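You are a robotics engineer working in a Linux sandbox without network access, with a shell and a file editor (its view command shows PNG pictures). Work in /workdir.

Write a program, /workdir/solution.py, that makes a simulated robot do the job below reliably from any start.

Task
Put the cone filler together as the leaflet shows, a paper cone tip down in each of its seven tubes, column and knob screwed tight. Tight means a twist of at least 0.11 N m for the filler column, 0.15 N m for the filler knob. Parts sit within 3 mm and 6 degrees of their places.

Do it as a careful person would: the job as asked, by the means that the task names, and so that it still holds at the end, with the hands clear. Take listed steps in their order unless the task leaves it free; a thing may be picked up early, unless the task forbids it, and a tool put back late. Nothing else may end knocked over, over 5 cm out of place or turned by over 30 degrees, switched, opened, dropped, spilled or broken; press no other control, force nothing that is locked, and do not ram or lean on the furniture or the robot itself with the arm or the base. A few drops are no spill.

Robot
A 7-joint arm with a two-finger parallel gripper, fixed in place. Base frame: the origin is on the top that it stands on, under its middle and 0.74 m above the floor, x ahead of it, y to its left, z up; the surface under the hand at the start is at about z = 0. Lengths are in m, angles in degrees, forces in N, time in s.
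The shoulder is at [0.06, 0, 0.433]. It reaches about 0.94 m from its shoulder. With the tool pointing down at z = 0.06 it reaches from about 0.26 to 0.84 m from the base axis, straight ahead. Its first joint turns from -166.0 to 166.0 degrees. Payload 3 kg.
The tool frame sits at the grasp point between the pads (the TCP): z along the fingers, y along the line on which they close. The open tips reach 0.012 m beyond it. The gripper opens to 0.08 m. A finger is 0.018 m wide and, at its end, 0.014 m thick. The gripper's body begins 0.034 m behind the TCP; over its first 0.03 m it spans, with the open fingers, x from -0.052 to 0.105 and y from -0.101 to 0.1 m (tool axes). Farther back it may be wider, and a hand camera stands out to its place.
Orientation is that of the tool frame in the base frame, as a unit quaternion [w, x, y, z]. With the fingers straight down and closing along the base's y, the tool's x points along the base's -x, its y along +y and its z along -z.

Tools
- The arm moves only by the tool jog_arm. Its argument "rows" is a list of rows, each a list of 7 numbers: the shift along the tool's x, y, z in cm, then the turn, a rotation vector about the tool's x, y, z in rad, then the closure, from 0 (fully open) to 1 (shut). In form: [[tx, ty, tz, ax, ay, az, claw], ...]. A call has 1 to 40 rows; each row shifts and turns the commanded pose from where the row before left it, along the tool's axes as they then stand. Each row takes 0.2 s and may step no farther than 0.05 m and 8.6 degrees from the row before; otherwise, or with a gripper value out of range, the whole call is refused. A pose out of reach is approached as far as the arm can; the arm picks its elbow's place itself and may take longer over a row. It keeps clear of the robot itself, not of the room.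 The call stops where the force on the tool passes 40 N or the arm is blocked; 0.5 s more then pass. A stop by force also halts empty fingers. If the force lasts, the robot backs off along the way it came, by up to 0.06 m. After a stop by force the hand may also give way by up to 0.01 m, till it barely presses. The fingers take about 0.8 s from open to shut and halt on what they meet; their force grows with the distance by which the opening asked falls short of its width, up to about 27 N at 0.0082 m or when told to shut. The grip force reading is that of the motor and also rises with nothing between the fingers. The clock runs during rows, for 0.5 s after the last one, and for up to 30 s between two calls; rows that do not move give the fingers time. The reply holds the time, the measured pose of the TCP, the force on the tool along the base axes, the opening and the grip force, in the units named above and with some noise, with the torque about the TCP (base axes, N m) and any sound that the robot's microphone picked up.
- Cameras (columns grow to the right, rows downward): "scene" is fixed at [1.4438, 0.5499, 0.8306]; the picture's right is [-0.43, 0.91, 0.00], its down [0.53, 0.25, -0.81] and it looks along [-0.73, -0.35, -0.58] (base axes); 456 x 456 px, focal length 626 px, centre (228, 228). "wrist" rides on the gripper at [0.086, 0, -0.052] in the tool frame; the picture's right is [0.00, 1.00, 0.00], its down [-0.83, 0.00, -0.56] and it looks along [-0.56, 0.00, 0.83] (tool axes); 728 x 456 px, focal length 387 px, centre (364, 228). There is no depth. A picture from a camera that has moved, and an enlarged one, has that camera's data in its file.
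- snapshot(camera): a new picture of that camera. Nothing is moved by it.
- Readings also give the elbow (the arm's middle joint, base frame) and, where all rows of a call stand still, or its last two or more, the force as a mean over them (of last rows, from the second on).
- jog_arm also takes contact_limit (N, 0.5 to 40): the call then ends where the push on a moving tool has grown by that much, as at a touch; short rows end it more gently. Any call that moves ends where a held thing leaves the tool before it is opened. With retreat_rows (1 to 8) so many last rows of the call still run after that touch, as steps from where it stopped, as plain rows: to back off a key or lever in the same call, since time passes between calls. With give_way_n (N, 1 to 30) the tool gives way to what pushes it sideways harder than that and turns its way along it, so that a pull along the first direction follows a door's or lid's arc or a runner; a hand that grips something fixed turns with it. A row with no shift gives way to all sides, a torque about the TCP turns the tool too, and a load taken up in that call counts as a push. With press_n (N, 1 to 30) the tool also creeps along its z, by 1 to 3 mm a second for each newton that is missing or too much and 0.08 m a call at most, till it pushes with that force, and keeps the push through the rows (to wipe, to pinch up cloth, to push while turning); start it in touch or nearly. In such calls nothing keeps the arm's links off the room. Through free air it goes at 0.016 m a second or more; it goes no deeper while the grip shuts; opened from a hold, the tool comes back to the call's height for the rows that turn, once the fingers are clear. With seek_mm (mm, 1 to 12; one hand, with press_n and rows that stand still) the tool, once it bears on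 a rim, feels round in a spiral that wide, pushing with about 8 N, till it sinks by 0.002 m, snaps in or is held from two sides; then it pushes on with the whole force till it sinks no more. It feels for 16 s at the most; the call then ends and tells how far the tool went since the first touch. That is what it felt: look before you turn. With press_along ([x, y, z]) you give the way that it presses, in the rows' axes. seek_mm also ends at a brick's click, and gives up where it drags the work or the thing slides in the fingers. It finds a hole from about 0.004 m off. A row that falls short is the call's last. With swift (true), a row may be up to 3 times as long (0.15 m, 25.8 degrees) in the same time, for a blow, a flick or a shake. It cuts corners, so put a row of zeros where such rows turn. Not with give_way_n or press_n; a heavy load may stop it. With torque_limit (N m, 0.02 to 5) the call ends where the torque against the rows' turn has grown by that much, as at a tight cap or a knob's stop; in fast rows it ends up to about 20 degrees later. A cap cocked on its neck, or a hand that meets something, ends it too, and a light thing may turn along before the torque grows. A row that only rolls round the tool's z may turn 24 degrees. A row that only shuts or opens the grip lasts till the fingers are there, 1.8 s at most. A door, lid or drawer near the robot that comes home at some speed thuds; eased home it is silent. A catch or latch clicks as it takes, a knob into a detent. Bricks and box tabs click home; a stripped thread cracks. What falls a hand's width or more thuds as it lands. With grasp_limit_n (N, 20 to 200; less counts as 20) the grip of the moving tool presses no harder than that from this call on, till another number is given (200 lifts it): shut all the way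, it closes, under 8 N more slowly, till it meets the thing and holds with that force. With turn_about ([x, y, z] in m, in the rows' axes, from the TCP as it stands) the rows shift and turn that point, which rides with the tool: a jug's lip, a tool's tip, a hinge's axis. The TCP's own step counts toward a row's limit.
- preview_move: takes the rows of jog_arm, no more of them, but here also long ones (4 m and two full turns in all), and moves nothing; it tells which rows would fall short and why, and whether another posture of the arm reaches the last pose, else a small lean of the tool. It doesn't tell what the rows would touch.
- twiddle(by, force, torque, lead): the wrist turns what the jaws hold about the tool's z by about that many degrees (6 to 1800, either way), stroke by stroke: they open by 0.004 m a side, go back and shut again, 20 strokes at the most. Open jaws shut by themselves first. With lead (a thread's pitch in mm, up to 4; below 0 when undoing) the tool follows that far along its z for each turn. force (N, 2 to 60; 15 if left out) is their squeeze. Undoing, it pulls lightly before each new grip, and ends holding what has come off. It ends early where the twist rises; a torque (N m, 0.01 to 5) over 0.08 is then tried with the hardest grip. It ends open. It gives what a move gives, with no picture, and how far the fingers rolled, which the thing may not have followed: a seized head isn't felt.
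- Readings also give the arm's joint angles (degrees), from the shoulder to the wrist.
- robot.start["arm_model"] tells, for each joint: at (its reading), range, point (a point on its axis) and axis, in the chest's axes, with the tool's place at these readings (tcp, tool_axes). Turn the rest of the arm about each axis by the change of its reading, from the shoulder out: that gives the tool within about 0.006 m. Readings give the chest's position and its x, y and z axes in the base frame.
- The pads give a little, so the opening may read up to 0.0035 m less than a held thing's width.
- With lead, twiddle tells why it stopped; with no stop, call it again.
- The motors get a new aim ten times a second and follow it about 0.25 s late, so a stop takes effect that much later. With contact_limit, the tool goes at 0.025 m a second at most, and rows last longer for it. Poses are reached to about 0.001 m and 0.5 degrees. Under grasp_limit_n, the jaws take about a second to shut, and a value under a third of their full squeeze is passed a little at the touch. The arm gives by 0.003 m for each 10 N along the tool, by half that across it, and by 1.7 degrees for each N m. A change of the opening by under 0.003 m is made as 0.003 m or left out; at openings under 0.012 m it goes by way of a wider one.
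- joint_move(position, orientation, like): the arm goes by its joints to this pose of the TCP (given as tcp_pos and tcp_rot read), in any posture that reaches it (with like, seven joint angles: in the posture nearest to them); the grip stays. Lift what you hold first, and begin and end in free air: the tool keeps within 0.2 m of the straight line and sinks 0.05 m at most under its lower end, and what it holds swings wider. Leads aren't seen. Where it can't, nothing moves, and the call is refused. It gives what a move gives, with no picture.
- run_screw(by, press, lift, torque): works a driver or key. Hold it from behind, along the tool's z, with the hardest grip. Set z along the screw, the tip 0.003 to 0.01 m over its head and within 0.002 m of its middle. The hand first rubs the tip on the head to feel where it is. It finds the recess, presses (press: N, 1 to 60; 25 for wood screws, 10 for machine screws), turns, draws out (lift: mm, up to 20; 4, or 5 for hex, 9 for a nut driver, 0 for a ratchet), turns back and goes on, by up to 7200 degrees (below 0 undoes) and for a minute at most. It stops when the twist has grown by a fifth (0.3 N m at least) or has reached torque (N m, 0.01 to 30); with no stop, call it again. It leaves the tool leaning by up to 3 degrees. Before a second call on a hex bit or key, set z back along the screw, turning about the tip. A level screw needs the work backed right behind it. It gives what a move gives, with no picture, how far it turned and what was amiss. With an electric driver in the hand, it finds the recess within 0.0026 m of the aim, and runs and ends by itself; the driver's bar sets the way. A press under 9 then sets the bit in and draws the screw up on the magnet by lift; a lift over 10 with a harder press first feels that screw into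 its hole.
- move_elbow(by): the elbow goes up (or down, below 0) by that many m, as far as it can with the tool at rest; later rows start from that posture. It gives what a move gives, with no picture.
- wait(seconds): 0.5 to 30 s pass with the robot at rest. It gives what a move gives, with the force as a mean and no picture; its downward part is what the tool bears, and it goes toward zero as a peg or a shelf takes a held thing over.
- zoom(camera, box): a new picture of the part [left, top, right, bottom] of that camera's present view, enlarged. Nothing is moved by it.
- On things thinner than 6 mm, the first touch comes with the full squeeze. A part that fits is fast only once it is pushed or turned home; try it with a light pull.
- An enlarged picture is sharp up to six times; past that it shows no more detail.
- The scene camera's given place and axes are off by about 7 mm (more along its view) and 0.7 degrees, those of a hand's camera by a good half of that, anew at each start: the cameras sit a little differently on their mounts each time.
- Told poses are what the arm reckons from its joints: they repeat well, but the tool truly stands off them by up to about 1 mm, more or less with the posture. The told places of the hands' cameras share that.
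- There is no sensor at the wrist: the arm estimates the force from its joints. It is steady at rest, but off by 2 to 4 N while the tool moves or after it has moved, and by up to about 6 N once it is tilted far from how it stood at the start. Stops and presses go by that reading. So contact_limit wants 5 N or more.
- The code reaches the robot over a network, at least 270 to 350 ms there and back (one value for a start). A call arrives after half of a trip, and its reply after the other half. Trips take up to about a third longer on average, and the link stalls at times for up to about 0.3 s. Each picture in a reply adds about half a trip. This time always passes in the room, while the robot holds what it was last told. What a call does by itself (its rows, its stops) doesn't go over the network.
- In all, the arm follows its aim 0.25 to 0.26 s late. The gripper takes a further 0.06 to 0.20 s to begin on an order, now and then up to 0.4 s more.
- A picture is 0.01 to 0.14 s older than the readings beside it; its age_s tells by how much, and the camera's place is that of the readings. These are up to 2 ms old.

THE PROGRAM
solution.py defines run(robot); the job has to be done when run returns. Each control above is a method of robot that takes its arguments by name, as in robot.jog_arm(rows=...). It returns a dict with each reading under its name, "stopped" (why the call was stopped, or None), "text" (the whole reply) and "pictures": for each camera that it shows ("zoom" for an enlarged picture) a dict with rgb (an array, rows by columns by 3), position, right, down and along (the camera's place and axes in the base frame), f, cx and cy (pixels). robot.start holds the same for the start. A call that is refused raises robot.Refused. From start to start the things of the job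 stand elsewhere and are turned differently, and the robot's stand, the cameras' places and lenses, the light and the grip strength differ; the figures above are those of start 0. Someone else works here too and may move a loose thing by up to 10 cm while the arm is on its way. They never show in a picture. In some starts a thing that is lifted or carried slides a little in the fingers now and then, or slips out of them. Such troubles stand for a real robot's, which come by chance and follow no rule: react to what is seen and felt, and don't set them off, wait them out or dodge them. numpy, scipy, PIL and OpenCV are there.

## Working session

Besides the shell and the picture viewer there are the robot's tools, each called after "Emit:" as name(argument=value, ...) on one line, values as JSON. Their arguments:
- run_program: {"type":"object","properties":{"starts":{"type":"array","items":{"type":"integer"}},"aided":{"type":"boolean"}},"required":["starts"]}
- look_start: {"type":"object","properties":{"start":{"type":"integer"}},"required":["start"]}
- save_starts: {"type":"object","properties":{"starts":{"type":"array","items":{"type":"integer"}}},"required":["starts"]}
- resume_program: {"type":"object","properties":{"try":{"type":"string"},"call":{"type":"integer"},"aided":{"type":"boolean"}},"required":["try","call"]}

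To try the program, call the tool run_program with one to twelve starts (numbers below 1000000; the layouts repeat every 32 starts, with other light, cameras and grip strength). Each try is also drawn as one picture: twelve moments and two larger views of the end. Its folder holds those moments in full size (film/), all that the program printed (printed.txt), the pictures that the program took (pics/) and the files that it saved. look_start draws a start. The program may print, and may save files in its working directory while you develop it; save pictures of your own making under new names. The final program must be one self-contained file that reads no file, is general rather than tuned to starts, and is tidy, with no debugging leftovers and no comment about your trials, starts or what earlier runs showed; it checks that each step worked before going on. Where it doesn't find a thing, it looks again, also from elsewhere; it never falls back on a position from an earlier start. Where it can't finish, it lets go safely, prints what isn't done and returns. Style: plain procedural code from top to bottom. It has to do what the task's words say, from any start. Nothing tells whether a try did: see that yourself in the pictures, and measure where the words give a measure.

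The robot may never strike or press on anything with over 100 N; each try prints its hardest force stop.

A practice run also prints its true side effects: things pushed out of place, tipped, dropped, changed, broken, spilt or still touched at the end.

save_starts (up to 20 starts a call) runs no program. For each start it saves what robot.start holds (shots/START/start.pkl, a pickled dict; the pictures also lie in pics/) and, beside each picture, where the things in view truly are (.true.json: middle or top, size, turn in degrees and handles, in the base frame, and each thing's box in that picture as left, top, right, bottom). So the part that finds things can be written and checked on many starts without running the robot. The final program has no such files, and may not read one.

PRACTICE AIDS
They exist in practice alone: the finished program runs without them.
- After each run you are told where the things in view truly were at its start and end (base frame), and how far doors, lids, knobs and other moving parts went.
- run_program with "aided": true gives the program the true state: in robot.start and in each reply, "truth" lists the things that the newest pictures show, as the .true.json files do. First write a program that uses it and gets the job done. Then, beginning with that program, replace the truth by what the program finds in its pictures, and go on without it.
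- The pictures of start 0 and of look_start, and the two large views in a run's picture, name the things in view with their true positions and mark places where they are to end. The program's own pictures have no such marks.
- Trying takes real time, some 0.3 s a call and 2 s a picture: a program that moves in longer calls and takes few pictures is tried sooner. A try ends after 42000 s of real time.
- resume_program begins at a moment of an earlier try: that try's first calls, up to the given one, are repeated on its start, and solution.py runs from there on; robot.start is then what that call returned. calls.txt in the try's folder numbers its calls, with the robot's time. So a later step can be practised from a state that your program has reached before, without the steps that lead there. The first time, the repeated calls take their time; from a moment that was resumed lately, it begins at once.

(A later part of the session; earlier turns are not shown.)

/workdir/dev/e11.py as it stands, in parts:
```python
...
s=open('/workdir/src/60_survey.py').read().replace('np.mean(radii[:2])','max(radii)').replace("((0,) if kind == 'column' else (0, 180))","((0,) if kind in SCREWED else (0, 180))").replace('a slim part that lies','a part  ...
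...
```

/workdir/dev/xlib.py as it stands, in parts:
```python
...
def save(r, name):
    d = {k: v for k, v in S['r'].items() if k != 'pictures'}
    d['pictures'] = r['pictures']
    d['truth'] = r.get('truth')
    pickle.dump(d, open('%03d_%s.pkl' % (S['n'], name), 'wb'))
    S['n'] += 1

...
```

Emit:
run_program(starts=[232,233,234,235,236,237,238,239,240,242,243,247])

```text
start 232: the program ran to its end; ended at 1106 s after 492 calls; force stops 0; side effects: none; picture: runs/082_start232/film.png
truly, at the start (base frame, m): filler base middle [0.09, -0.528, 0.017], turned -69.0 degrees; guide disc middle [0.025, -0.762, 0.011], turned -12.0 degrees; cone tube middle [0.193, -0.829, 0.059], turned 78.0 degrees; paper cone middle [0.201, -0.327, 0.061], turned 99.0 degrees; cone tube middle [0.202, -0.788, 0.059], turned 78.0 degrees; paper cone middle [0.194, -0.285, 0.061], turned 99.0 degrees; cone tube middle [0.211, -0.747, 0.059], turned 78.0 degrees; paper cone middle [0.188, -0.244, 0.061], turned 99.0 degrees; cone tube middle [0.22, -0.706, 0.059], turned 78.0 degrees; paper cone middle [0.182, -0.202, 0.061], turned 99.0 degrees; cone tube middle [0.149, -0.798, 0.059], turned 78.0 degrees; paper cone middle [0.148, -0.314, 0.061], turned 99.0 degrees; cone tube middle [0.158, -0.757, 0.059], turned 78.0 degrees; paper cone middle [0.142, -0.272, 0.061], turned 99.0 degrees; cone tube middle [0.167, -0.716, 0.059], turned 78.0 degrees; paper cone middle [0.135, -0.231, 0.061], turned 99.0 degrees
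truly, at the end (base frame, m): filler base middle [0.09, -0.528, 0.017], turned -68.0 degrees; guide disc middle [0.09, -0.528, 0.073], turned -70.0 degrees; paper cone middle [0.132, -0.515, 0.069], turned 41.0 degrees; cone tube middle [0.061, -0.56, 0.063], turned -68.0 degrees; paper cone middle [0.064, -0.492, 0.069], turned -1.0 degrees; cone tube middle [0.066, -0.493, 0.063], turned -173.0 degrees; paper cone middle [0.06, -0.558, 0.069], turned 90.0 degrees; cone tube middle [0.103, -0.488, 0.063], turned -86.0 degrees; paper cone middle [0.126, -0.553, 0.069], turned 77.0 degrees; cone tube middle [0.096, -0.571, 0.063], turned -128.0 degrees; paper cone middle [0.104, -0.488, 0.069], turned 131.0 degrees; cone tube middle [0.047, -0.525, 0.063], turned -160.0 degrees; paper cone middle [0.048, -0.523, 0.069], turned 75.0 degrees; cone tube middle [0.13, -0.513, 0.063], turned 53.0 degrees; paper cone middle [0.094, -0.572, 0.069], turned 107.0 degrees; filling dish middle [0.09, -0.529, 0.129], turned -18.0 degrees
The cone filler is put together.

start 233: the program ran to its end; ended at 1249 s after 540 calls; force stops 0; side effects: none; picture: runs/082_start233/film.png
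truly, at the start (base frame, m): filler base middle [0.5, -0.032, 0.017], turned 84.0 degrees; guide disc middle [0.772, -0.064, 0.011], turned 76.0 degrees; cone tube middle [0.784, 0.107, 0.059], turned 168.0 degrees; paper cone middle [0.34, 0.147, 0.061], turned 167.0 degrees; cone tube middle [0.743, 0.116, 0.059], turned 168.0 degrees; paper cone middle [0.299, 0.156, 0.061], turned 167.0 degrees; cone tube middle [0.702, 0.125, 0.059], turned 168.0 degrees; paper cone middle [0.258, 0.166, 0.061], turned 167.0 degrees; cone tube middle [0.661, 0.134, 0.059], turned 168.0 degrees; paper cone middle [0.217, 0.175, 0.061], turned 167.0 degrees; cone tube middle [0.753, 0.063, 0.059], turned 168.0 degrees; paper cone middle [0.308, 0.103, 0.061], turned 167.0 degrees; cone tube middle [0.712, 0.071, 0.059], turned 168.0 degrees; paper cone middle [0.267, 0.112, 0.061], turned 167.0 degrees; cone tube middle [0.671, 0.08, 0.059], turned 168.0 degrees; paper cone middle [0.226, 0.122, 0.061], turned 167.0 degrees
truly, at the end (base frame, m): filler base middle [0.5, -0.032, 0.017], turned 84.0 degrees; guide disc middle [0.5, -0.032, 0.073], turned -19.0 degrees; cone tube middle [0.538, -0.054, 0.063], turned 19.0 degrees; paper cone middle [0.541, -0.019, 0.069], turned 148.0 degrees; cone tube middle [0.47, -0.063, 0.063], turned -55.0 degrees; paper cone middle [0.514, 0.008, 0.069], turned 147.0 degrees; cone tube middle [0.477, 0.004, 0.063], turned 12.0 degrees; paper cone middle [0.458, -0.026, 0.069], turned -94.0 degrees; cone tube middle [0.514, 0.008, 0.063], turned 94.0 degrees; paper cone middle [0.469, -0.062, 0.069], turned 36.0 degrees; cone tube middle [0.506, -0.075, 0.063], turned -135.0 degrees; paper cone middle [0.477, 0.005, 0.069], turned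 -158.0 degrees; cone tube middle [0.458, -0.028, 0.063], turned 13.0 degrees; paper cone middle [0.504, -0.076, 0.069], turned 128.0 degrees; cone tube middle [0.541, -0.018, 0.063], turned 62.0 degrees; paper cone middle [0.537, -0.055, 0.069], turned 137.0 degrees
Setback: the tube slipped out of the fingers
The cone filler is put together.

start 234: the program ran to its end; ended at 1250 s after 554 calls; force stops 0; side effects: none; picture: runs/082_start234/film.png
truly, at the start (base frame, m): filler base middle [0.526, 0.047, 0.017], turned 174.0 degrees; guide disc middle [0.818, 0.015, 0.011], turned -109.0 degrees; cone tube middle [0.816, 0.21, 0.059], turned -175.0 degrees; paper cone middle [0.299, 0.222, 0.061], turned -168.0 degrees; cone tube middle [0.774, 0.207, 0.059], turned -175.0 degrees; paper cone middle [0.258, 0.213, 0.061], turned -168.0 degrees; cone tube middle [0.732, 0.203, 0.059], turned -175.0 degrees; paper cone middle [0.217, 0.205, 0.061], turned -168.0 degrees; cone tube middle [0.69, 0.2, 0.059], turned -175.0 degrees; paper cone middle [0.176, 0.196, 0.061], turned -168.0 degrees; cone tube middle [0.799, 0.158, 0.059], turned -175.0 degrees; paper cone middle [0.289, 0.169, 0.061], turned -168.0 degrees; cone tube middle [0.757, 0.155, 0.059], turned -175.0 degrees; paper cone middle [0.248, 0.16, 0.061], turned -168.0 degrees; cone tube middle [0.715, 0.151, 0.059], turned -175.0 degrees; paper cone middle [0.207, 0.151, 0.061], turned -168.0 degrees
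truly, at the end (base frame, m): filler base middle [0.526, 0.047, 0.017], turned 174.0 degrees; guide disc middle [0.526, 0.047, 0.073], turned -85.0 degrees; cone tube middle [0.556, 0.017, 0.063], turned 16.0 degrees; paper cone middle [0.568, 0.051, 0.069], turned 152.0 degrees; cone tube middle [0.49, 0.025, 0.063], turned -94.0 degrees; paper cone middle [0.549, 0.083, 0.069], turned 156.0 degrees; cone tube middle [0.511, 0.088, 0.063], turned -13.0 degrees; paper cone middle [0.485, 0.061, 0.069], turned -128.0 degrees; cone tube middle [0.568, 0.052, 0.063], turned -151.0 degrees; paper cone middle [0.52, 0.005, 0.069], turned 135.0 degrees; cone tube middle [0.521, 0.005, 0.063], turned -151.0 degrees; paper cone middle [0.512, 0.088, 0.069], turned -156.0 degrees; paper cone middle [0.49, 0.025, 0.069], turned 69.0 degrees; cone tube middle [0.549, 0.084, 0.063], turned -106.0 degrees; paper cone middle [0.556, 0.017, 0.069], turned 161.0 degrees; filling dish middle [0.526, 0.048, 0.129], turned 170.0 degrees
Setback: the column slipped out of the fingers
Setback: the tube slipped out of the fingers
The cone filler is put together.

start 235: the program ran to its end; ended at 1174 s after 517 calls; force stops 0; side effects: none; picture: runs/082_start235/film.png
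truly, at the start (base frame, m): filler base middle [0.028, -0.448, 0.017], turned 82.0 degrees; guide disc middle [-0.027, -0.682, 0.011], turned 88.0 degrees; cone tube middle [0.226, -0.729, 0.059], turned 108.0 degrees; paper cone middle [0.257, -0.333, 0.061], turned 81.0 degrees; cone tube middle [0.213, -0.69, 0.059], turned 108.0 degrees; paper cone middle [0.264, -0.291, 0.061], turned 81.0 degrees; cone tube middle [0.2, -0.65, 0.059], turned 108.0 degrees; paper cone middle [0.27, -0.25, 0.061], turned 81.0 degrees; cone tube middle [0.186, -0.61, 0.059], turned 108.0 degrees; paper cone middle [0.277, -0.208, 0.061], turned 81.0 degrees; cone tube middle [0.172, -0.725, 0.059], turned 108.0 degrees; paper cone middle [0.211, -0.304, 0.061], turned 81.0 degrees; cone tube middle [0.159, -0.685, 0.059], turned 108.0 degrees; paper cone middle [0.218, -0.263, 0.061], turned 81.0 degrees; cone tube middle [0.146, -0.645, 0.059], turned 108.0 degrees; paper cone middle [0.224, -0.221, 0.061], turned 81.0 degrees
truly, at the end (base frame, m): filler base middle [0.028, -0.447, 0.017], turned 82.0 degrees; guide disc middle [0.028, -0.447, 0.073], turned 132.0 degrees; cone tube middle [0.063, -0.472, 0.063], turned 12.0 degrees; paper cone middle [0.07, -0.435, 0.069], turned 33.0 degrees; cone tube middle [-0.003, -0.476, 0.063], turned -78.0 degrees; paper cone middle [0.044, -0.408, 0.069], turned 48.0 degrees; cone tube middle [0.007, -0.409, 0.063], turned -174.0 degrees; paper cone middle [-0.014, -0.44, 0.069], turned -2.0 degrees; cone tube middle [0.07, -0.435, 0.063], turned -140.0 degrees; paper cone middle [0.031, -0.489, 0.069], turned 44.0 degrees; cone tube middle [0.031, -0.49, 0.063], turned -132.0 degrees; paper cone middle [0.006, -0.409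, 0.069], turned 133.0 degrees; cone tube middle [-0.014, -0.44, 0.063], turned 8.0 degrees; paper cone middle [-0.003, -0.475, 0.069], turned 47.0 degrees; cone tube middle [0.045, -0.407, 0.063], turned -117.0 degrees; paper cone middle [0.063, -0.472, 0.069], turned 46.0 degrees
Setback: the dish is not where it was
The cone filler is put together.

start 236: the program ran to its end; ended at 1246 s after 531 calls; force stops 0; side effects: none; picture: runs/082_start236/film.png
truly, at the start (base frame, m): filler base middle [0.428, -0.12, 0.017], turned 13.0 degrees; guide disc middle [0.216, 0.069, 0.011], turned -36.0 degrees; cone tube middle [0.104, -0.21, 0.059], turned -7.0 degrees; paper cone middle [0.614, -0.303, 0.061], turned 9.0 degrees; cone tube middle [0.146, -0.215, 0.059], turned -7.0 degrees; paper cone middle [0.655, -0.297, 0.061], turned 9.0 degrees; cone tube middle [0.187, -0.22, 0.059], turned -7.0 degrees; paper cone middle [0.697, -0.29, 0.061], turned 9.0 degrees; cone tube middle [0.229, -0.226, 0.059], turned -7.0 degrees; paper cone middle [0.738, -0.284, 0.061], turned 9.0 degrees; cone tube middle [0.131, -0.163, 0.059], turned -7.0 degrees; paper cone middle [0.627, -0.251, 0.061], turned 9.0 degrees; cone tube middle [0.173, -0.168, 0.059], turned -7.0 degrees; paper cone middle [0.668, -0.244, 0.061], turned 9.0 degrees; cone tube middle [0.215, -0.173, 0.059], turned -7.0 degrees; paper cone middle [0.71, -0.238, 0.061], turned 9.0 degrees
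truly, at the end (base frame, m): filler base middle [0.428, -0.12, 0.017], turned 13.0 degrees; guide disc middle [0.428, -0.12, 0.073], turned -39.0 degrees; cone tube middle [0.389, -0.139, 0.063], turned -3.0 degrees; paper cone middle [0.456, -0.088, 0.069], turned 72.0 degrees; cone tube middle [0.389, -0.101, 0.063], turned 117.0 degrees; paper cone middle [0.39, -0.1, 0.069], turned -11.0 degrees; paper cone middle [0.417, -0.162, 0.069], turned -82.0 degrees; cone tube middle [0.471, -0.12, 0.063], turned 7.0 degrees; paper cone middle [0.454, -0.154, 0.069], turned 10.0 degrees; cone tube middle [0.455, -0.154, 0.063], turned 97.0 degrees; paper cone middle [0.471, -0.122, 0.069], turned 5.0 degrees; cone tube middle [0.419, -0.162, 0.063], turned -37.0 degrees; paper cone middle [0.419, -0.077, 0.069], turned -6.0 degrees; paper cone middle [0.389, -0.138, 0.069], turned 137.0 degrees; filling dish middle [0.428, -0.12, 0.129], turned -39.0 degrees; filler knob middle [0.428, -0.12, 0.155], turned 71.0 degrees
Setback: the tube slipped out of the fingers
The cone filler is put together.

start 237: the program ran to its end; ended at 1220 s after 527 calls; force stops 0; side effects: none; picture: runs/082_start237/film.png
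truly, at the start (base frame, m): filler base middle [0.507, 0.032, 0.017], turned 21.0 degrees; guide disc middle [0.701, -0.01, 0.011], turned 113.0 degrees; cone tube middle [0.852, 0.16, 0.059], turned 178.0 degrees; paper cone middle [0.322, 0.203, 0.061], turned 157.0 degrees; cone tube middle [0.81, 0.162, 0.059], turned 178.0 degrees; paper cone middle [0.284, 0.219, 0.061], turned 157.0 degrees; cone tube middle [0.768, 0.163, 0.059], turned 178.0 degrees; paper cone middle [0.245, 0.236, 0.061], turned 157.0 degrees; cone tube middle [0.726, 0.165, 0.059], turned 178.0 degrees; paper cone middle [0.206, 0.252, 0.061], turned 157.0 degrees; cone tube middle [0.829, 0.111, 0.059], turned 178.0 degrees; paper cone middle [0.283, 0.165, 0.061], turned 157.0 degrees; cone tube middle [0.787, 0.112, 0.059], turned 178.0 degrees; paper cone middle [0.244, 0.181, 0.061], turned 157.0 degrees; cone tube middle [0.745, 0.114, 0.059], turned 178.0 degrees; paper cone middle [0.206, 0.198, 0.061], turned 157.0 degrees
truly, at the end (base frame, m): filler base middle [0.507, 0.032, 0.017], turned 21.0 degrees; guide disc middle [0.507, 0.032, 0.073], turned 71.0 degrees; cone tube middle [0.538, 0.002, 0.063], turned 9.0 degrees; paper cone middle [0.549, 0.037, 0.069], turned 156.0 degrees; cone tube middle [0.471, 0.008, 0.063], turned -60.0 degrees; paper cone middle [0.529, 0.069, 0.069], turned 152.0 degrees; cone tube middle [0.491, 0.072, 0.063], turned 176.0 degrees; paper cone middle [0.491, 0.071, 0.069], turned -180.0 degrees; cone tube middle [0.55, 0.038, 0.063], turned 26.0 degrees; paper cone middle [0.466, 0.045, 0.069], turned 110.0 degrees; cone tube middle [0.503, -0.011, 0.063], turned -131.0 degrees; paper cone middle [0.47, 0.009, 0.069], turned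 89.0 degrees; paper cone middle [0.504, -0.011, 0.069], turned 117.0 degrees; cone tube middle [0.529, 0.069, 0.063], turned -111.0 degrees; paper cone middle [0.537, 0.002, 0.069], turned 105.0 degrees; filling dish middle [0.507, 0.032, 0.129], turned 172.0 degrees
Setback: the dish slipped out of the fingers
The cone filler is put together.

start 238: the program ran to its end; ended at 1233 s after 520 calls; force stops 0; side effects: none; picture: runs/082_start238/film.png
truly, at the start (base frame, m): filler base middle [0.026, -0.507, 0.017], turned -83.0 degrees; guide disc middle [-0.014, -0.797, 0.011], turned -113.0 degrees; cone tube middle [0.186, -0.845, 0.059], turned 78.0 degrees; paper cone middle [0.243, -0.377, 0.061], turned 77.0 degrees; cone tube middle [0.195, -0.804, 0.059], turned 78.0 degrees; paper cone middle [0.252, -0.336, 0.061], turned 77.0 degrees; cone tube middle [0.203, -0.763, 0.059], turned 78.0 degrees; paper cone middle [0.261, -0.295, 0.061], turned 77.0 degrees; cone tube middle [0.212, -0.722, 0.059], turned 78.0 degrees; paper cone middle [0.27, -0.254, 0.061], turned 77.0 degrees; cone tube middle [0.142, -0.814, 0.059], turned 78.0 degrees; paper cone middle [0.199, -0.345, 0.061], turned 77.0 degrees; cone tube middle [0.15, -0.773, 0.059], turned 78.0 degrees; paper cone middle [0.208, -0.304, 0.061], turned 77.0 degrees; cone tube middle [0.159, -0.732, 0.059], turned 78.0 degrees; paper cone middle [0.217, -0.263, 0.061], turned 77.0 degrees
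truly, at the end (base frame, m): filler base middle [0.026, -0.507, 0.017], turned -83.0 degrees; guide disc middle [0.026, -0.507, 0.073], turned 70.0 degrees; cone tube middle [0.056, -0.538, 0.063], turned -134.0 degrees; paper cone middle [0.07, -0.503, 0.069], turned 32.0 degrees; cone tube middle [-0.011, -0.53, 0.063], turned -93.0 degrees; paper cone middle [0.048, -0.471, 0.069], turned 34.0 degrees; cone tube middle [0.012, -0.467, 0.063], turned 179.0 degrees; paper cone middle [-0.015, -0.49, 0.069], turned -64.0 degrees; cone tube middle [0.069, -0.502, 0.063], turned 20.0 degrees; paper cone middle [0.02, -0.549, 0.069], turned 45.0 degrees; cone tube middle [0.021, -0.55, 0.063], turned -76.0 degrees; paper cone middle [0.013, -0.466, 0.069], turned 121.0 degrees; cone tube middle [-0.014, -0.493, 0.063], turned -177.0 degrees; paper cone middle [-0.011, -0.529, 0.069], turned 60.0 degrees; cone tube middle [0.049, -0.471, 0.063], turned 70.0 degrees; paper cone middle [0.054, -0.539, 0.069], turned 33.0 degrees
Setback: the dish is not where it was
The cone filler is put together.

start 239: the program ran to its end; ended at 1194 s after 531 calls; force stops 0; side effects: none; picture: runs/082_start239/film.png
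truly, at the start (base frame, m): filler base middle [0.479, 0.09, 0.017], turned -160.0 degrees; guide disc middle [0.67, -0.017, 0.011], turned 106.0 degrees; cone tube middle [0.831, 0.218, 0.059], turned 173.0 degrees; paper cone middle [0.31, 0.188, 0.061], turned -163.0 degrees; cone tube middle [0.789, 0.224, 0.059], turned 173.0 degrees; paper cone middle [0.269, 0.176, 0.061], turned -163.0 degrees; cone tube middle [0.748, 0.229, 0.059], turned 173.0 degrees; paper cone middle [0.229, 0.163, 0.061], turned -163.0 degrees; cone tube middle [0.706, 0.234, 0.059], turned 173.0 degrees; paper cone middle [0.189, 0.151, 0.061], turned -163.0 degrees; cone tube middle [0.804, 0.171, 0.059], turned 173.0 degrees; paper cone middle [0.304, 0.134, 0.061], turned -163.0 degrees; cone tube middle [0.762, 0.177, 0.059], turned 173.0 degrees; paper cone middle [0.264, 0.122, 0.061], turned -163.0 degrees; cone tube middle [0.721, 0.182, 0.059], turned 173.0 degrees; paper cone middle [0.224, 0.109, 0.061], turned -163.0 degrees
truly, at the end (base frame, m): filler base middle [0.479, 0.09, 0.017], turned -160.0 degrees; guide disc middle [0.479, 0.09, 0.073], turned 96.0 degrees; cone tube middle [0.519, 0.076, 0.063], turned 23.0 degrees; paper cone middle [0.515, 0.113, 0.069], turned 172.0 degrees; cone tube middle [0.456, 0.053, 0.063], turned -66.0 degrees; paper cone middle [0.448, 0.121, 0.069], turned -143.0 degrees; cone tube middle [0.436, 0.084, 0.063], turned 59.0 degrees; paper cone middle [0.455, 0.055, 0.069], turned 101.0 degrees; cone tube middle [0.483, 0.132, 0.063], turned -70.0 degrees; paper cone middle [0.493, 0.048, 0.069], turned 157.0 degrees; cone tube middle [0.493, 0.05, 0.063], turned -122.0 degrees; paper cone middle [0.483, 0.134, 0.069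], turned -151.0 degrees; cone tube middle [0.448, 0.12, 0.063], turned -133.0 degrees; paper cone middle [0.436, 0.086, 0.069], turned -63.0 degrees; cone tube middle [0.515, 0.114, 0.063], turned 88.0 degrees; paper cone middle [0.519, 0.075, 0.069], turned 180.0 degrees
Setback: the tube slipped out of the fingers
The cone filler is put together.

start 240: the program ran to its end; ended at 1129 s after 489 calls; force stops 0; side effects: none; picture: runs/082_start240/film.png
truly, at the start (base frame, m): filler base middle [0.451, 0.024, 0.017], turned 48.0 degrees; guide disc middle [0.203, 0.06, 0.011], turned 8.0 degrees; cone tube middle [0.186, -0.224, 0.059], turned 6.0 degrees; paper cone middle [0.599, -0.181, 0.061], turned -5.0 degrees; cone tube middle [0.228, -0.219, 0.059], turned 6.0 degrees; paper cone middle [0.641, -0.184, 0.061], turned -5.0 degrees; cone tube middle [0.269, -0.215, 0.059], turned 6.0 degrees; paper cone middle [0.683, -0.188, 0.061], turned -5.0 degrees; cone tube middle [0.311, -0.21, 0.059], turned 6.0 degrees; paper cone middle [0.725, -0.192, 0.061], turned -5.0 degrees; cone tube middle [0.201, -0.172, 0.059], turned 6.0 degrees; paper cone middle [0.625, -0.133, 0.061], turned -5.0 degrees; cone tube middle [0.243, -0.167, 0.059], turned 6.0 degrees; paper cone middle [0.667, -0.136, 0.061], turned -5.0 degrees; cone tube middle [0.285, -0.163, 0.059], turned 6.0 degrees; paper cone middle [0.708, -0.14, 0.061], turned -5.0 degrees
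truly, at the end (base frame, m): filler base middle [0.451, 0.024, 0.017], turned 48.0 degrees; guide disc middle [0.45, 0.024, 0.073], turned -4.0 degrees; cone tube middle [0.429, -0.013, 0.063], turned 29.0 degrees; paper cone middle [0.486, 0.047, 0.069], turned -14.0 degrees; cone tube middle [0.408, 0.017, 0.063], turned -58.0 degrees; paper cone middle [0.418, 0.053, 0.069], turned -22.0 degrees; paper cone middle [0.43, -0.011, 0.069], turned 91.0 degrees; cone tube middle [0.486, 0.049, 0.063], turned 28.0 degrees; paper cone middle [0.491, 0.011, 0.069], turned 12.0 degrees; cone tube middle [0.492, 0.011, 0.063], turned 107.0 degrees; paper cone middle [0.455, 0.067, 0.069], turned 128.0 degrees; cone tube middle [0.466, -0.016, 0.063], turned -2.0 degrees; paper cone middle [0.407, 0.019, 0.069], turned 42.0 degrees; paper cone middle [0.465, -0.016, 0.069], turned 28.0 degrees; filling dish middle [0.45, 0.024, 0.129], turned -5.0 degrees; filler knob middle [0.451, 0.024, 0.155], turned -49.0 degrees
The cone filler is put together.

start 242: the program ran to its end; ended at 1116 s after 493 calls; force stops 0; side effects: none; picture: runs/082_start242/film.png
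truly, at the start (base frame, m): filler base middle [0.48, 0.028, 0.017], turned -167.0 degrees; guide disc middle [0.794, -0.004, 0.011], turned 164.0 degrees; cone tube middle [0.813, 0.237, 0.059], turned -146.0 degrees; paper cone middle [0.304, 0.214, 0.061], turned 174.0 degrees; cone tube middle [0.778, 0.213, 0.059], turned -146.0 degrees; paper cone middle [0.262, 0.218, 0.061], turned 174.0 degrees; cone tube middle [0.743, 0.189, 0.059], turned -146.0 degrees; paper cone middle [0.22, 0.223, 0.061], turned 174.0 degrees; cone tube middle [0.709, 0.166, 0.059], turned -146.0 degrees; paper cone middle [0.179, 0.227, 0.061], turned 174.0 degrees; cone tube middle [0.824, 0.183, 0.059], turned -146.0 degrees; paper cone middle [0.278, 0.166, 0.061], turned 174.0 degrees; cone tube middle [0.789, 0.16, 0.059], turned -146.0 degrees; paper cone middle [0.236, 0.171, 0.061], turned 174.0 degrees; cone tube middle [0.754, 0.136, 0.059], turned -146.0 degrees; paper cone middle [0.194, 0.175, 0.061], turned 174.0 degrees
truly, at the end (base frame, m): filler base middle [0.48, 0.028, 0.017], turned -167.0 degrees; guide disc middle [0.48, 0.028, 0.073], turned 139.0 degrees; cone tube middle [0.518, 0.009, 0.063], turned 68.0 degrees; paper cone middle [0.518, 0.045, 0.069], turned 152.0 degrees; cone tube middle [0.452, -0.005, 0.063], turned -58.0 degrees; paper cone middle [0.489, 0.07, 0.069], turned 158.0 degrees; cone tube middle [0.454, 0.063, 0.063], turned 5.0 degrees; paper cone middle [0.454, 0.063, 0.069], turned 174.0 degrees; cone tube middle [0.519, 0.046, 0.063], turned -141.0 degrees; paper cone middle [0.453, -0.005, 0.069], turned 61.0 degrees; cone tube middle [0.488, -0.014, 0.063], turned -102.0 degrees; paper cone middle [0.436, 0.029, 0.069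], turned 162.0 degrees; cone tube middle [0.436, 0.029, 0.063], turned -9.0 degrees; paper cone middle [0.488, -0.014, 0.069], turned 127.0 degrees; cone tube middle [0.49, 0.07, 0.063], turned -75.0 degrees; paper cone middle [0.518, 0.009, 0.069], turned 134.0 degrees
The cone filler is put together.

start 243: the program ran to its end; ended at 1237 s after 528 calls; force stops 0; side effects: none; picture: runs/082_start243/film.png
truly, at the start (base frame, m): filler base middle [0.373, 0.267, 0.017], turned -47.0 degrees; guide disc middle [0.231, 0.148, 0.011], turned 57.0 degrees; cone tube middle [0.253, -0.059, 0.059], turned 46.0 degrees; paper cone middle [0.658, 0.31, 0.061], turned 56.0 degrees; cone tube middle [0.282, -0.029, 0.059], turned 46.0 degrees; paper cone middle [0.682, 0.345, 0.061], turned 56.0 degrees; cone tube middle [0.311, 0.001, 0.059], turned 46.0 degrees; paper cone middle [0.706, 0.38, 0.061], turned 56.0 degrees; cone tube middle [0.341, 0.031, 0.059], turned 46.0 degrees; paper cone middle [0.729, 0.414, 0.061], turned 56.0 degrees; cone tube middle [0.231, -0.009, 0.059], turned 46.0 degrees; paper cone middle [0.629, 0.356, 0.061], turned 56.0 degrees; cone tube middle [0.261, 0.021, 0.059], turned 46.0 degrees; paper cone middle [0.653, 0.39, 0.061], turned 56.0 degrees; cone tube middle [0.29, 0.051, 0.059], turned 46.0 degrees; paper cone middle [0.676, 0.425, 0.061], turned 56.0 degrees
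truly, at the end (base frame, m): filler base middle [0.373, 0.267, 0.017], turned -47.0 degrees; guide disc middle [0.373, 0.267, 0.073], turned 55.0 degrees; cone tube middle [0.395, 0.229, 0.063], turned 61.0 degrees; paper cone middle [0.371, 0.31, 0.069], turned 112.0 degrees; cone tube middle [0.332, 0.254, 0.063], turned 168.0 degrees; paper cone middle [0.332, 0.256, 0.069], turned 40.0 degrees; paper cone middle [0.356, 0.227, 0.069], turned 58.0 degrees; cone tube middle [0.405, 0.296, 0.063], turned 65.0 degrees; paper cone middle [0.415, 0.259, 0.069], turned 71.0 degrees; cone tube middle [0.415, 0.261, 0.063], turned 109.0 degrees; paper cone middle [0.406, 0.295, 0.069], turned 62.0 degrees; cone tube middle [0.357, 0.227, 0.063], turned -19.0 degrees; paper cone middle [0.338, 0.293, 0.069], turned 55.0 degrees; paper cone middle [0.393, 0.229, 0.069], turned 23.0 degrees; filling dish middle [0.373, 0.267, 0.129], turned -47.0 degrees; filler knob middle [0.373, 0.267, 0.155], turned 31.0 degrees
Setback: the dish slipped out of the fingers
The cone filler is put together.

start 247: the program ran to its end; ended at 1132 s after 493 calls; force stops 0; side effects: none; picture: runs/082_start247/film.png
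truly, at the start (base frame, m): filler base middle [0.429, 0.225, 0.017], turned 45.0 degrees; guide disc middle [0.203, 0.145, 0.011], turned 45.0 degrees; cone tube middle [0.223, -0.064, 0.059], turned 26.0 degrees; paper cone middle [0.609, 0.257, 0.061], turned 48.0 degrees; cone tube middle [0.261, -0.045, 0.059], turned 26.0 degrees; paper cone middle [0.637, 0.289, 0.061], turned 48.0 degrees; cone tube middle [0.299, -0.027, 0.059], turned 26.0 degrees; paper cone middle [0.665, 0.32, 0.061], turned 48.0 degrees; cone tube middle [0.337, -0.009, 0.059], turned 26.0 degrees; paper cone middle [0.693, 0.351, 0.061], turned 48.0 degrees; cone tube middle [0.221, -0.009, 0.059], turned 26.0 degrees; paper cone middle [0.586, 0.306, 0.061], turned 48.0 degrees; cone tube middle [0.259, 0.009, 0.059], turned 26.0 degrees; paper cone middle [0.614, 0.338, 0.061], turned 48.0 degrees; cone tube middle [0.296, 0.027, 0.059], turned 26.0 degrees; paper cone middle [0.642, 0.369, 0.061], turned 48.0 degrees
truly, at the end (base frame, m): filler base middle [0.429, 0.225, 0.017], turned 45.0 degrees; guide disc middle [0.429, 0.225, 0.073], turned 45.0 degrees; cone tube middle [0.443, 0.184, 0.063], turned 25.0 degrees; paper cone middle [0.465, 0.246, 0.069], turned 10.0 degrees; paper cone middle [0.4, 0.254, 0.069], turned -57.0 degrees; cone tube middle [0.434, 0.267, 0.063], turned 164.0 degrees; paper cone middle [0.405, 0.188, 0.069], turned 52.0 degrees; cone tube middle [0.465, 0.248, 0.063], turned 58.0 degrees; paper cone middle [0.472, 0.21, 0.069], turned 11.0 degrees; cone tube middle [0.47, 0.211, 0.063], turned 80.0 degrees; paper cone middle [0.435, 0.267, 0.069], turned 135.0 degrees; cone tube middle [0.406, 0.189, 0.063], turned -44.0 degrees;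 paper cone middle [0.387, 0.222, 0.069], turned 73.0 degrees; paper cone middle [0.443, 0.184, 0.069], turned 29.0 degrees; filling dish middle [0.429, 0.226, 0.129], turned -7.0 degrees; filler knob middle [0.429, 0.225, 0.155], turned 134.0 degrees
The cone filler is put together.
```

```bash
cd /workdir && ls runs/082_start232/film | head -20 && cat > dev/ends.py <<'E'
import sys,glob
from PIL import Image, ImageDraw
ds=sorted(glob.glob(f'/workdir/runs/{sys.argv[1]}_*'))
W=Image.new('RGB',(4*400,((len(ds)+3)//4)*400))
for k,d in enumerate(ds):
    im=Image.open(sorted(glob.glob(d+'/film/*'))[-1]).convert('RGB') if len(sys.argv)<3 else Image.open(sorted(glob.glob(d+'/pics/*.png'))[-1]).convert('RGB')
    w,h=im.size; s=min(w,h); im=im.crop(((w-s)//2,0,(w+s)//2,s)).resize((400,400),Image.LANCZOS)
    ImageDraw.Draw(im).text((5,5),d.split('_')[-1],fill='white')
    W.paste(im,(k%4*400,k//4*400))
W.save('/workdir/tmp/ends%s.png'%('' if len(sys.argv)<3 else '2'))
E
python3 dev/ends.py 082; python3 dev/ends.py 082 x
```

```text
00_0s.png
01_19s.png
02_56s.png
03_89s.png
04_118s.png
05_255s.png
06_334s.png
07_417s.png
08_516s.png
09_641s.png
10_844s.png
11_1106s.png
```

View /workdir/tmp/ends.png

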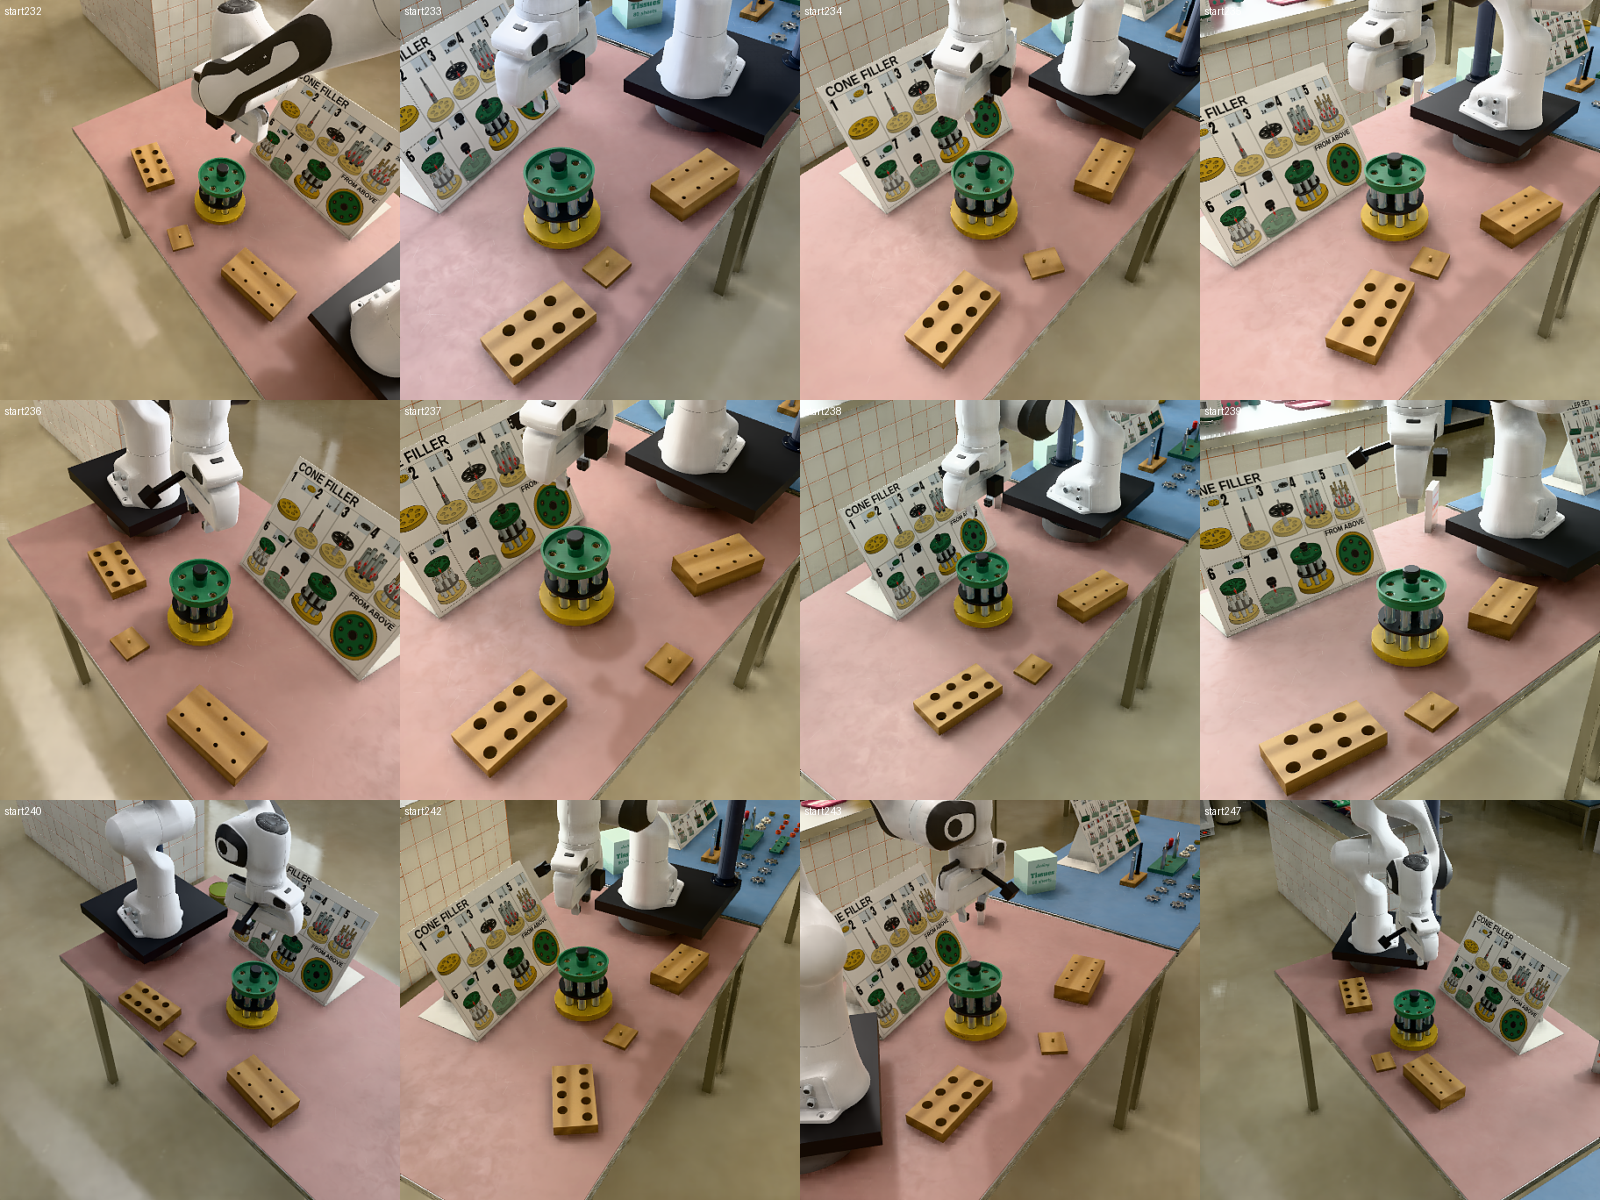

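View /workdir/tmp/ends2.png

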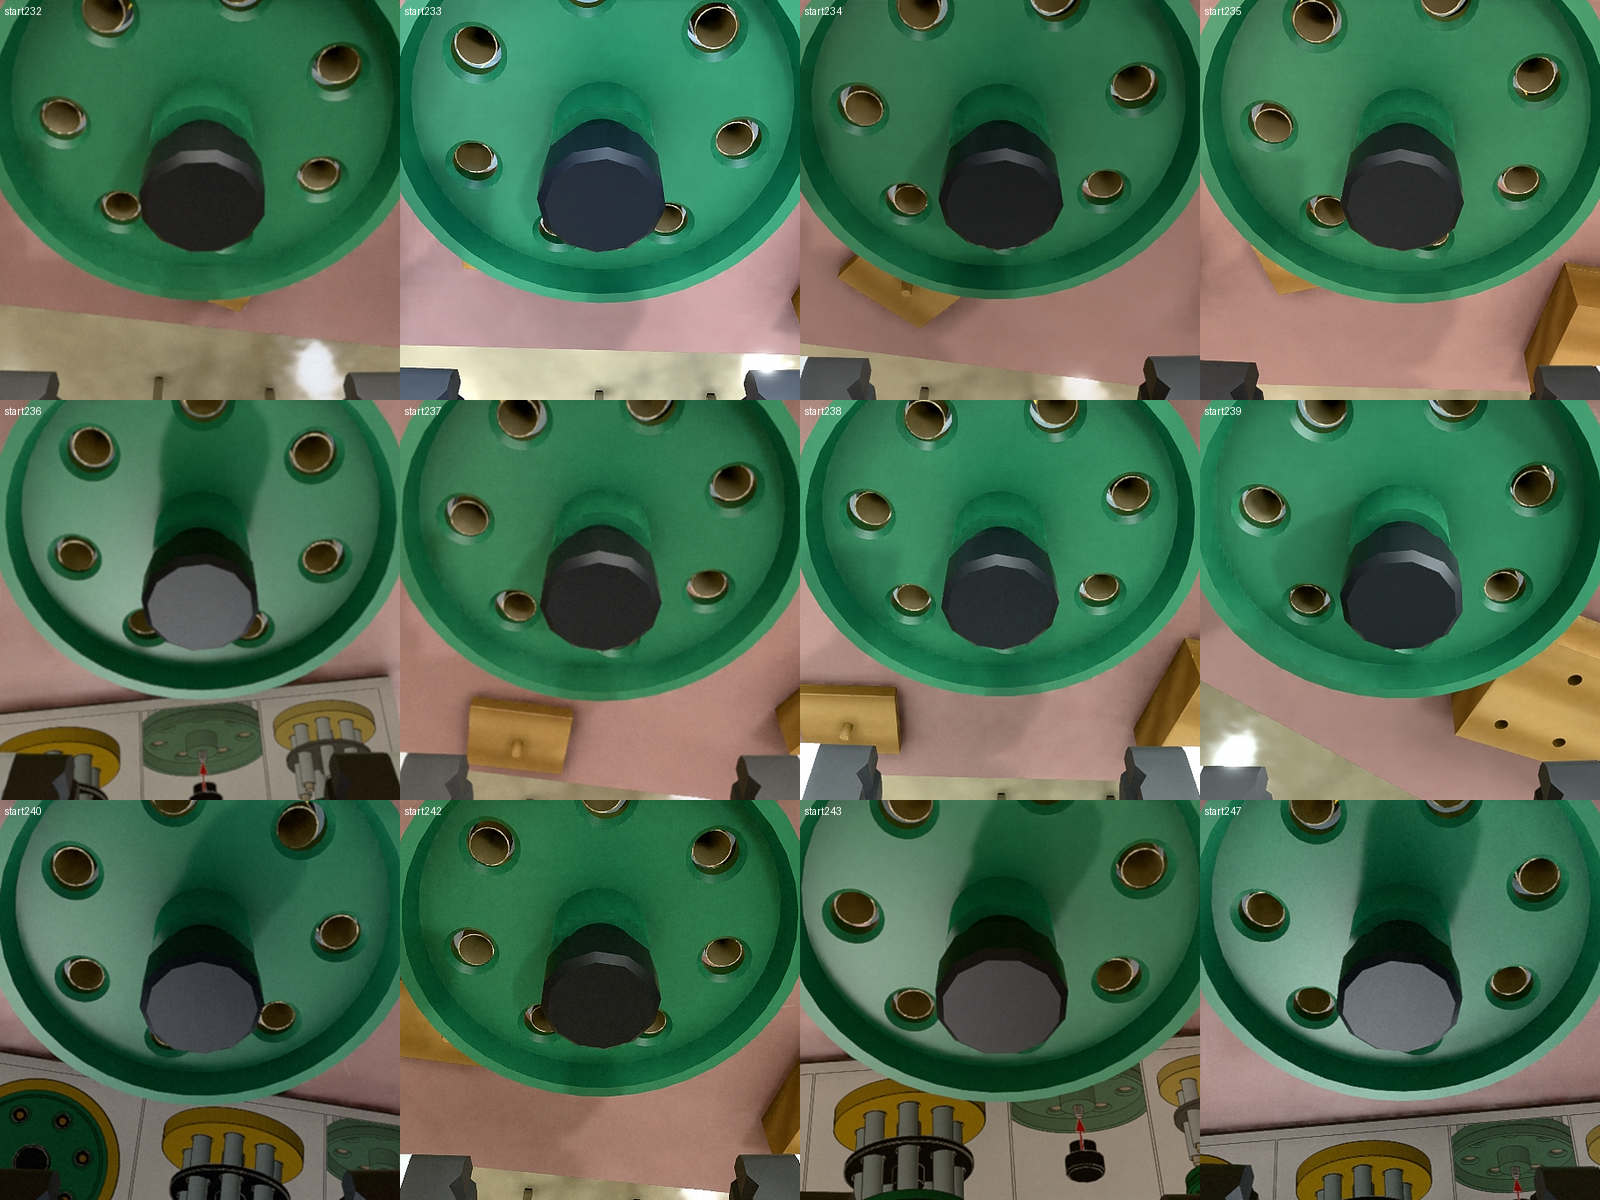

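```bash
cd /workdir && grep "SEATED\|^base\|^filler \|^mouth" runs/081_start231/log.txt | cut -c1-100 | awk 'NR<14 || /dish|knob|filler/' ; python3 - <<'E'
from PIL import Image
import glob
ims=[]
for r in ('081_start231','081_start225','081_start228'):
    im=Image.open(sorted(glob.glob(f'/workdir/runs/{r}/film/*'))[-1]).convert('RGB'); print(im.size); ims.append(im)
W=Image.new('RGB',(sum(i.size[0] for i in ims),ims[0].size[1]))
x=0
for i in ims: W.paste(i,(x,0)); x+=i.size[0]
W.save('/workdir/tmp/m.png')
E
```

```text
mouth base 0.95 [-0.1, -0.0, -0.2] 0.0
mouth base 0.95 [0.2, -0.3, 0.2] 0.0
SEATED column 0.7 [-0.1, -0.6, 0.4] 14.8
base 0.87 [-0.1, -0.4, 0.3] 0.0
filler seen 0.35 0.94
SEATED disc 0.88 [0.6, 0.7, 0.5] 0.1
mouth disc 0.88 [0.3, 1.0, 1.4] 0.1
mouth disc 0.84 [0.4, 0.8, 0.4] 0.1
SEATED tube 0.63 [0.4, 0.8, -0.5] 14.8
mouth disc 0.8 [0.6, 0.6, 1.1] 0.7
mouth disc 0.74 [0.7, 0.5, 1.5] 0.7
SEATED tube 0.65 [0.8, 0.5, -0.2] 14.8
mouth disc 0.8 [1.0, 0.8, 1.1] 0.2
filler 0.63 [-0.1, 0.6, 0.0] -0.6
filler seen 0.0 0.0
SEATED dish 0.79 [-0.0, -0.1, -0.8] -0.2
mouth dish 0.68 [0.5, -0.1, 0.3] 0.0
SEATED knob 0.77 [0.2, -0.4, 1.4] 14.8
(640, 400)
(640, 400)
(640, 400)
```

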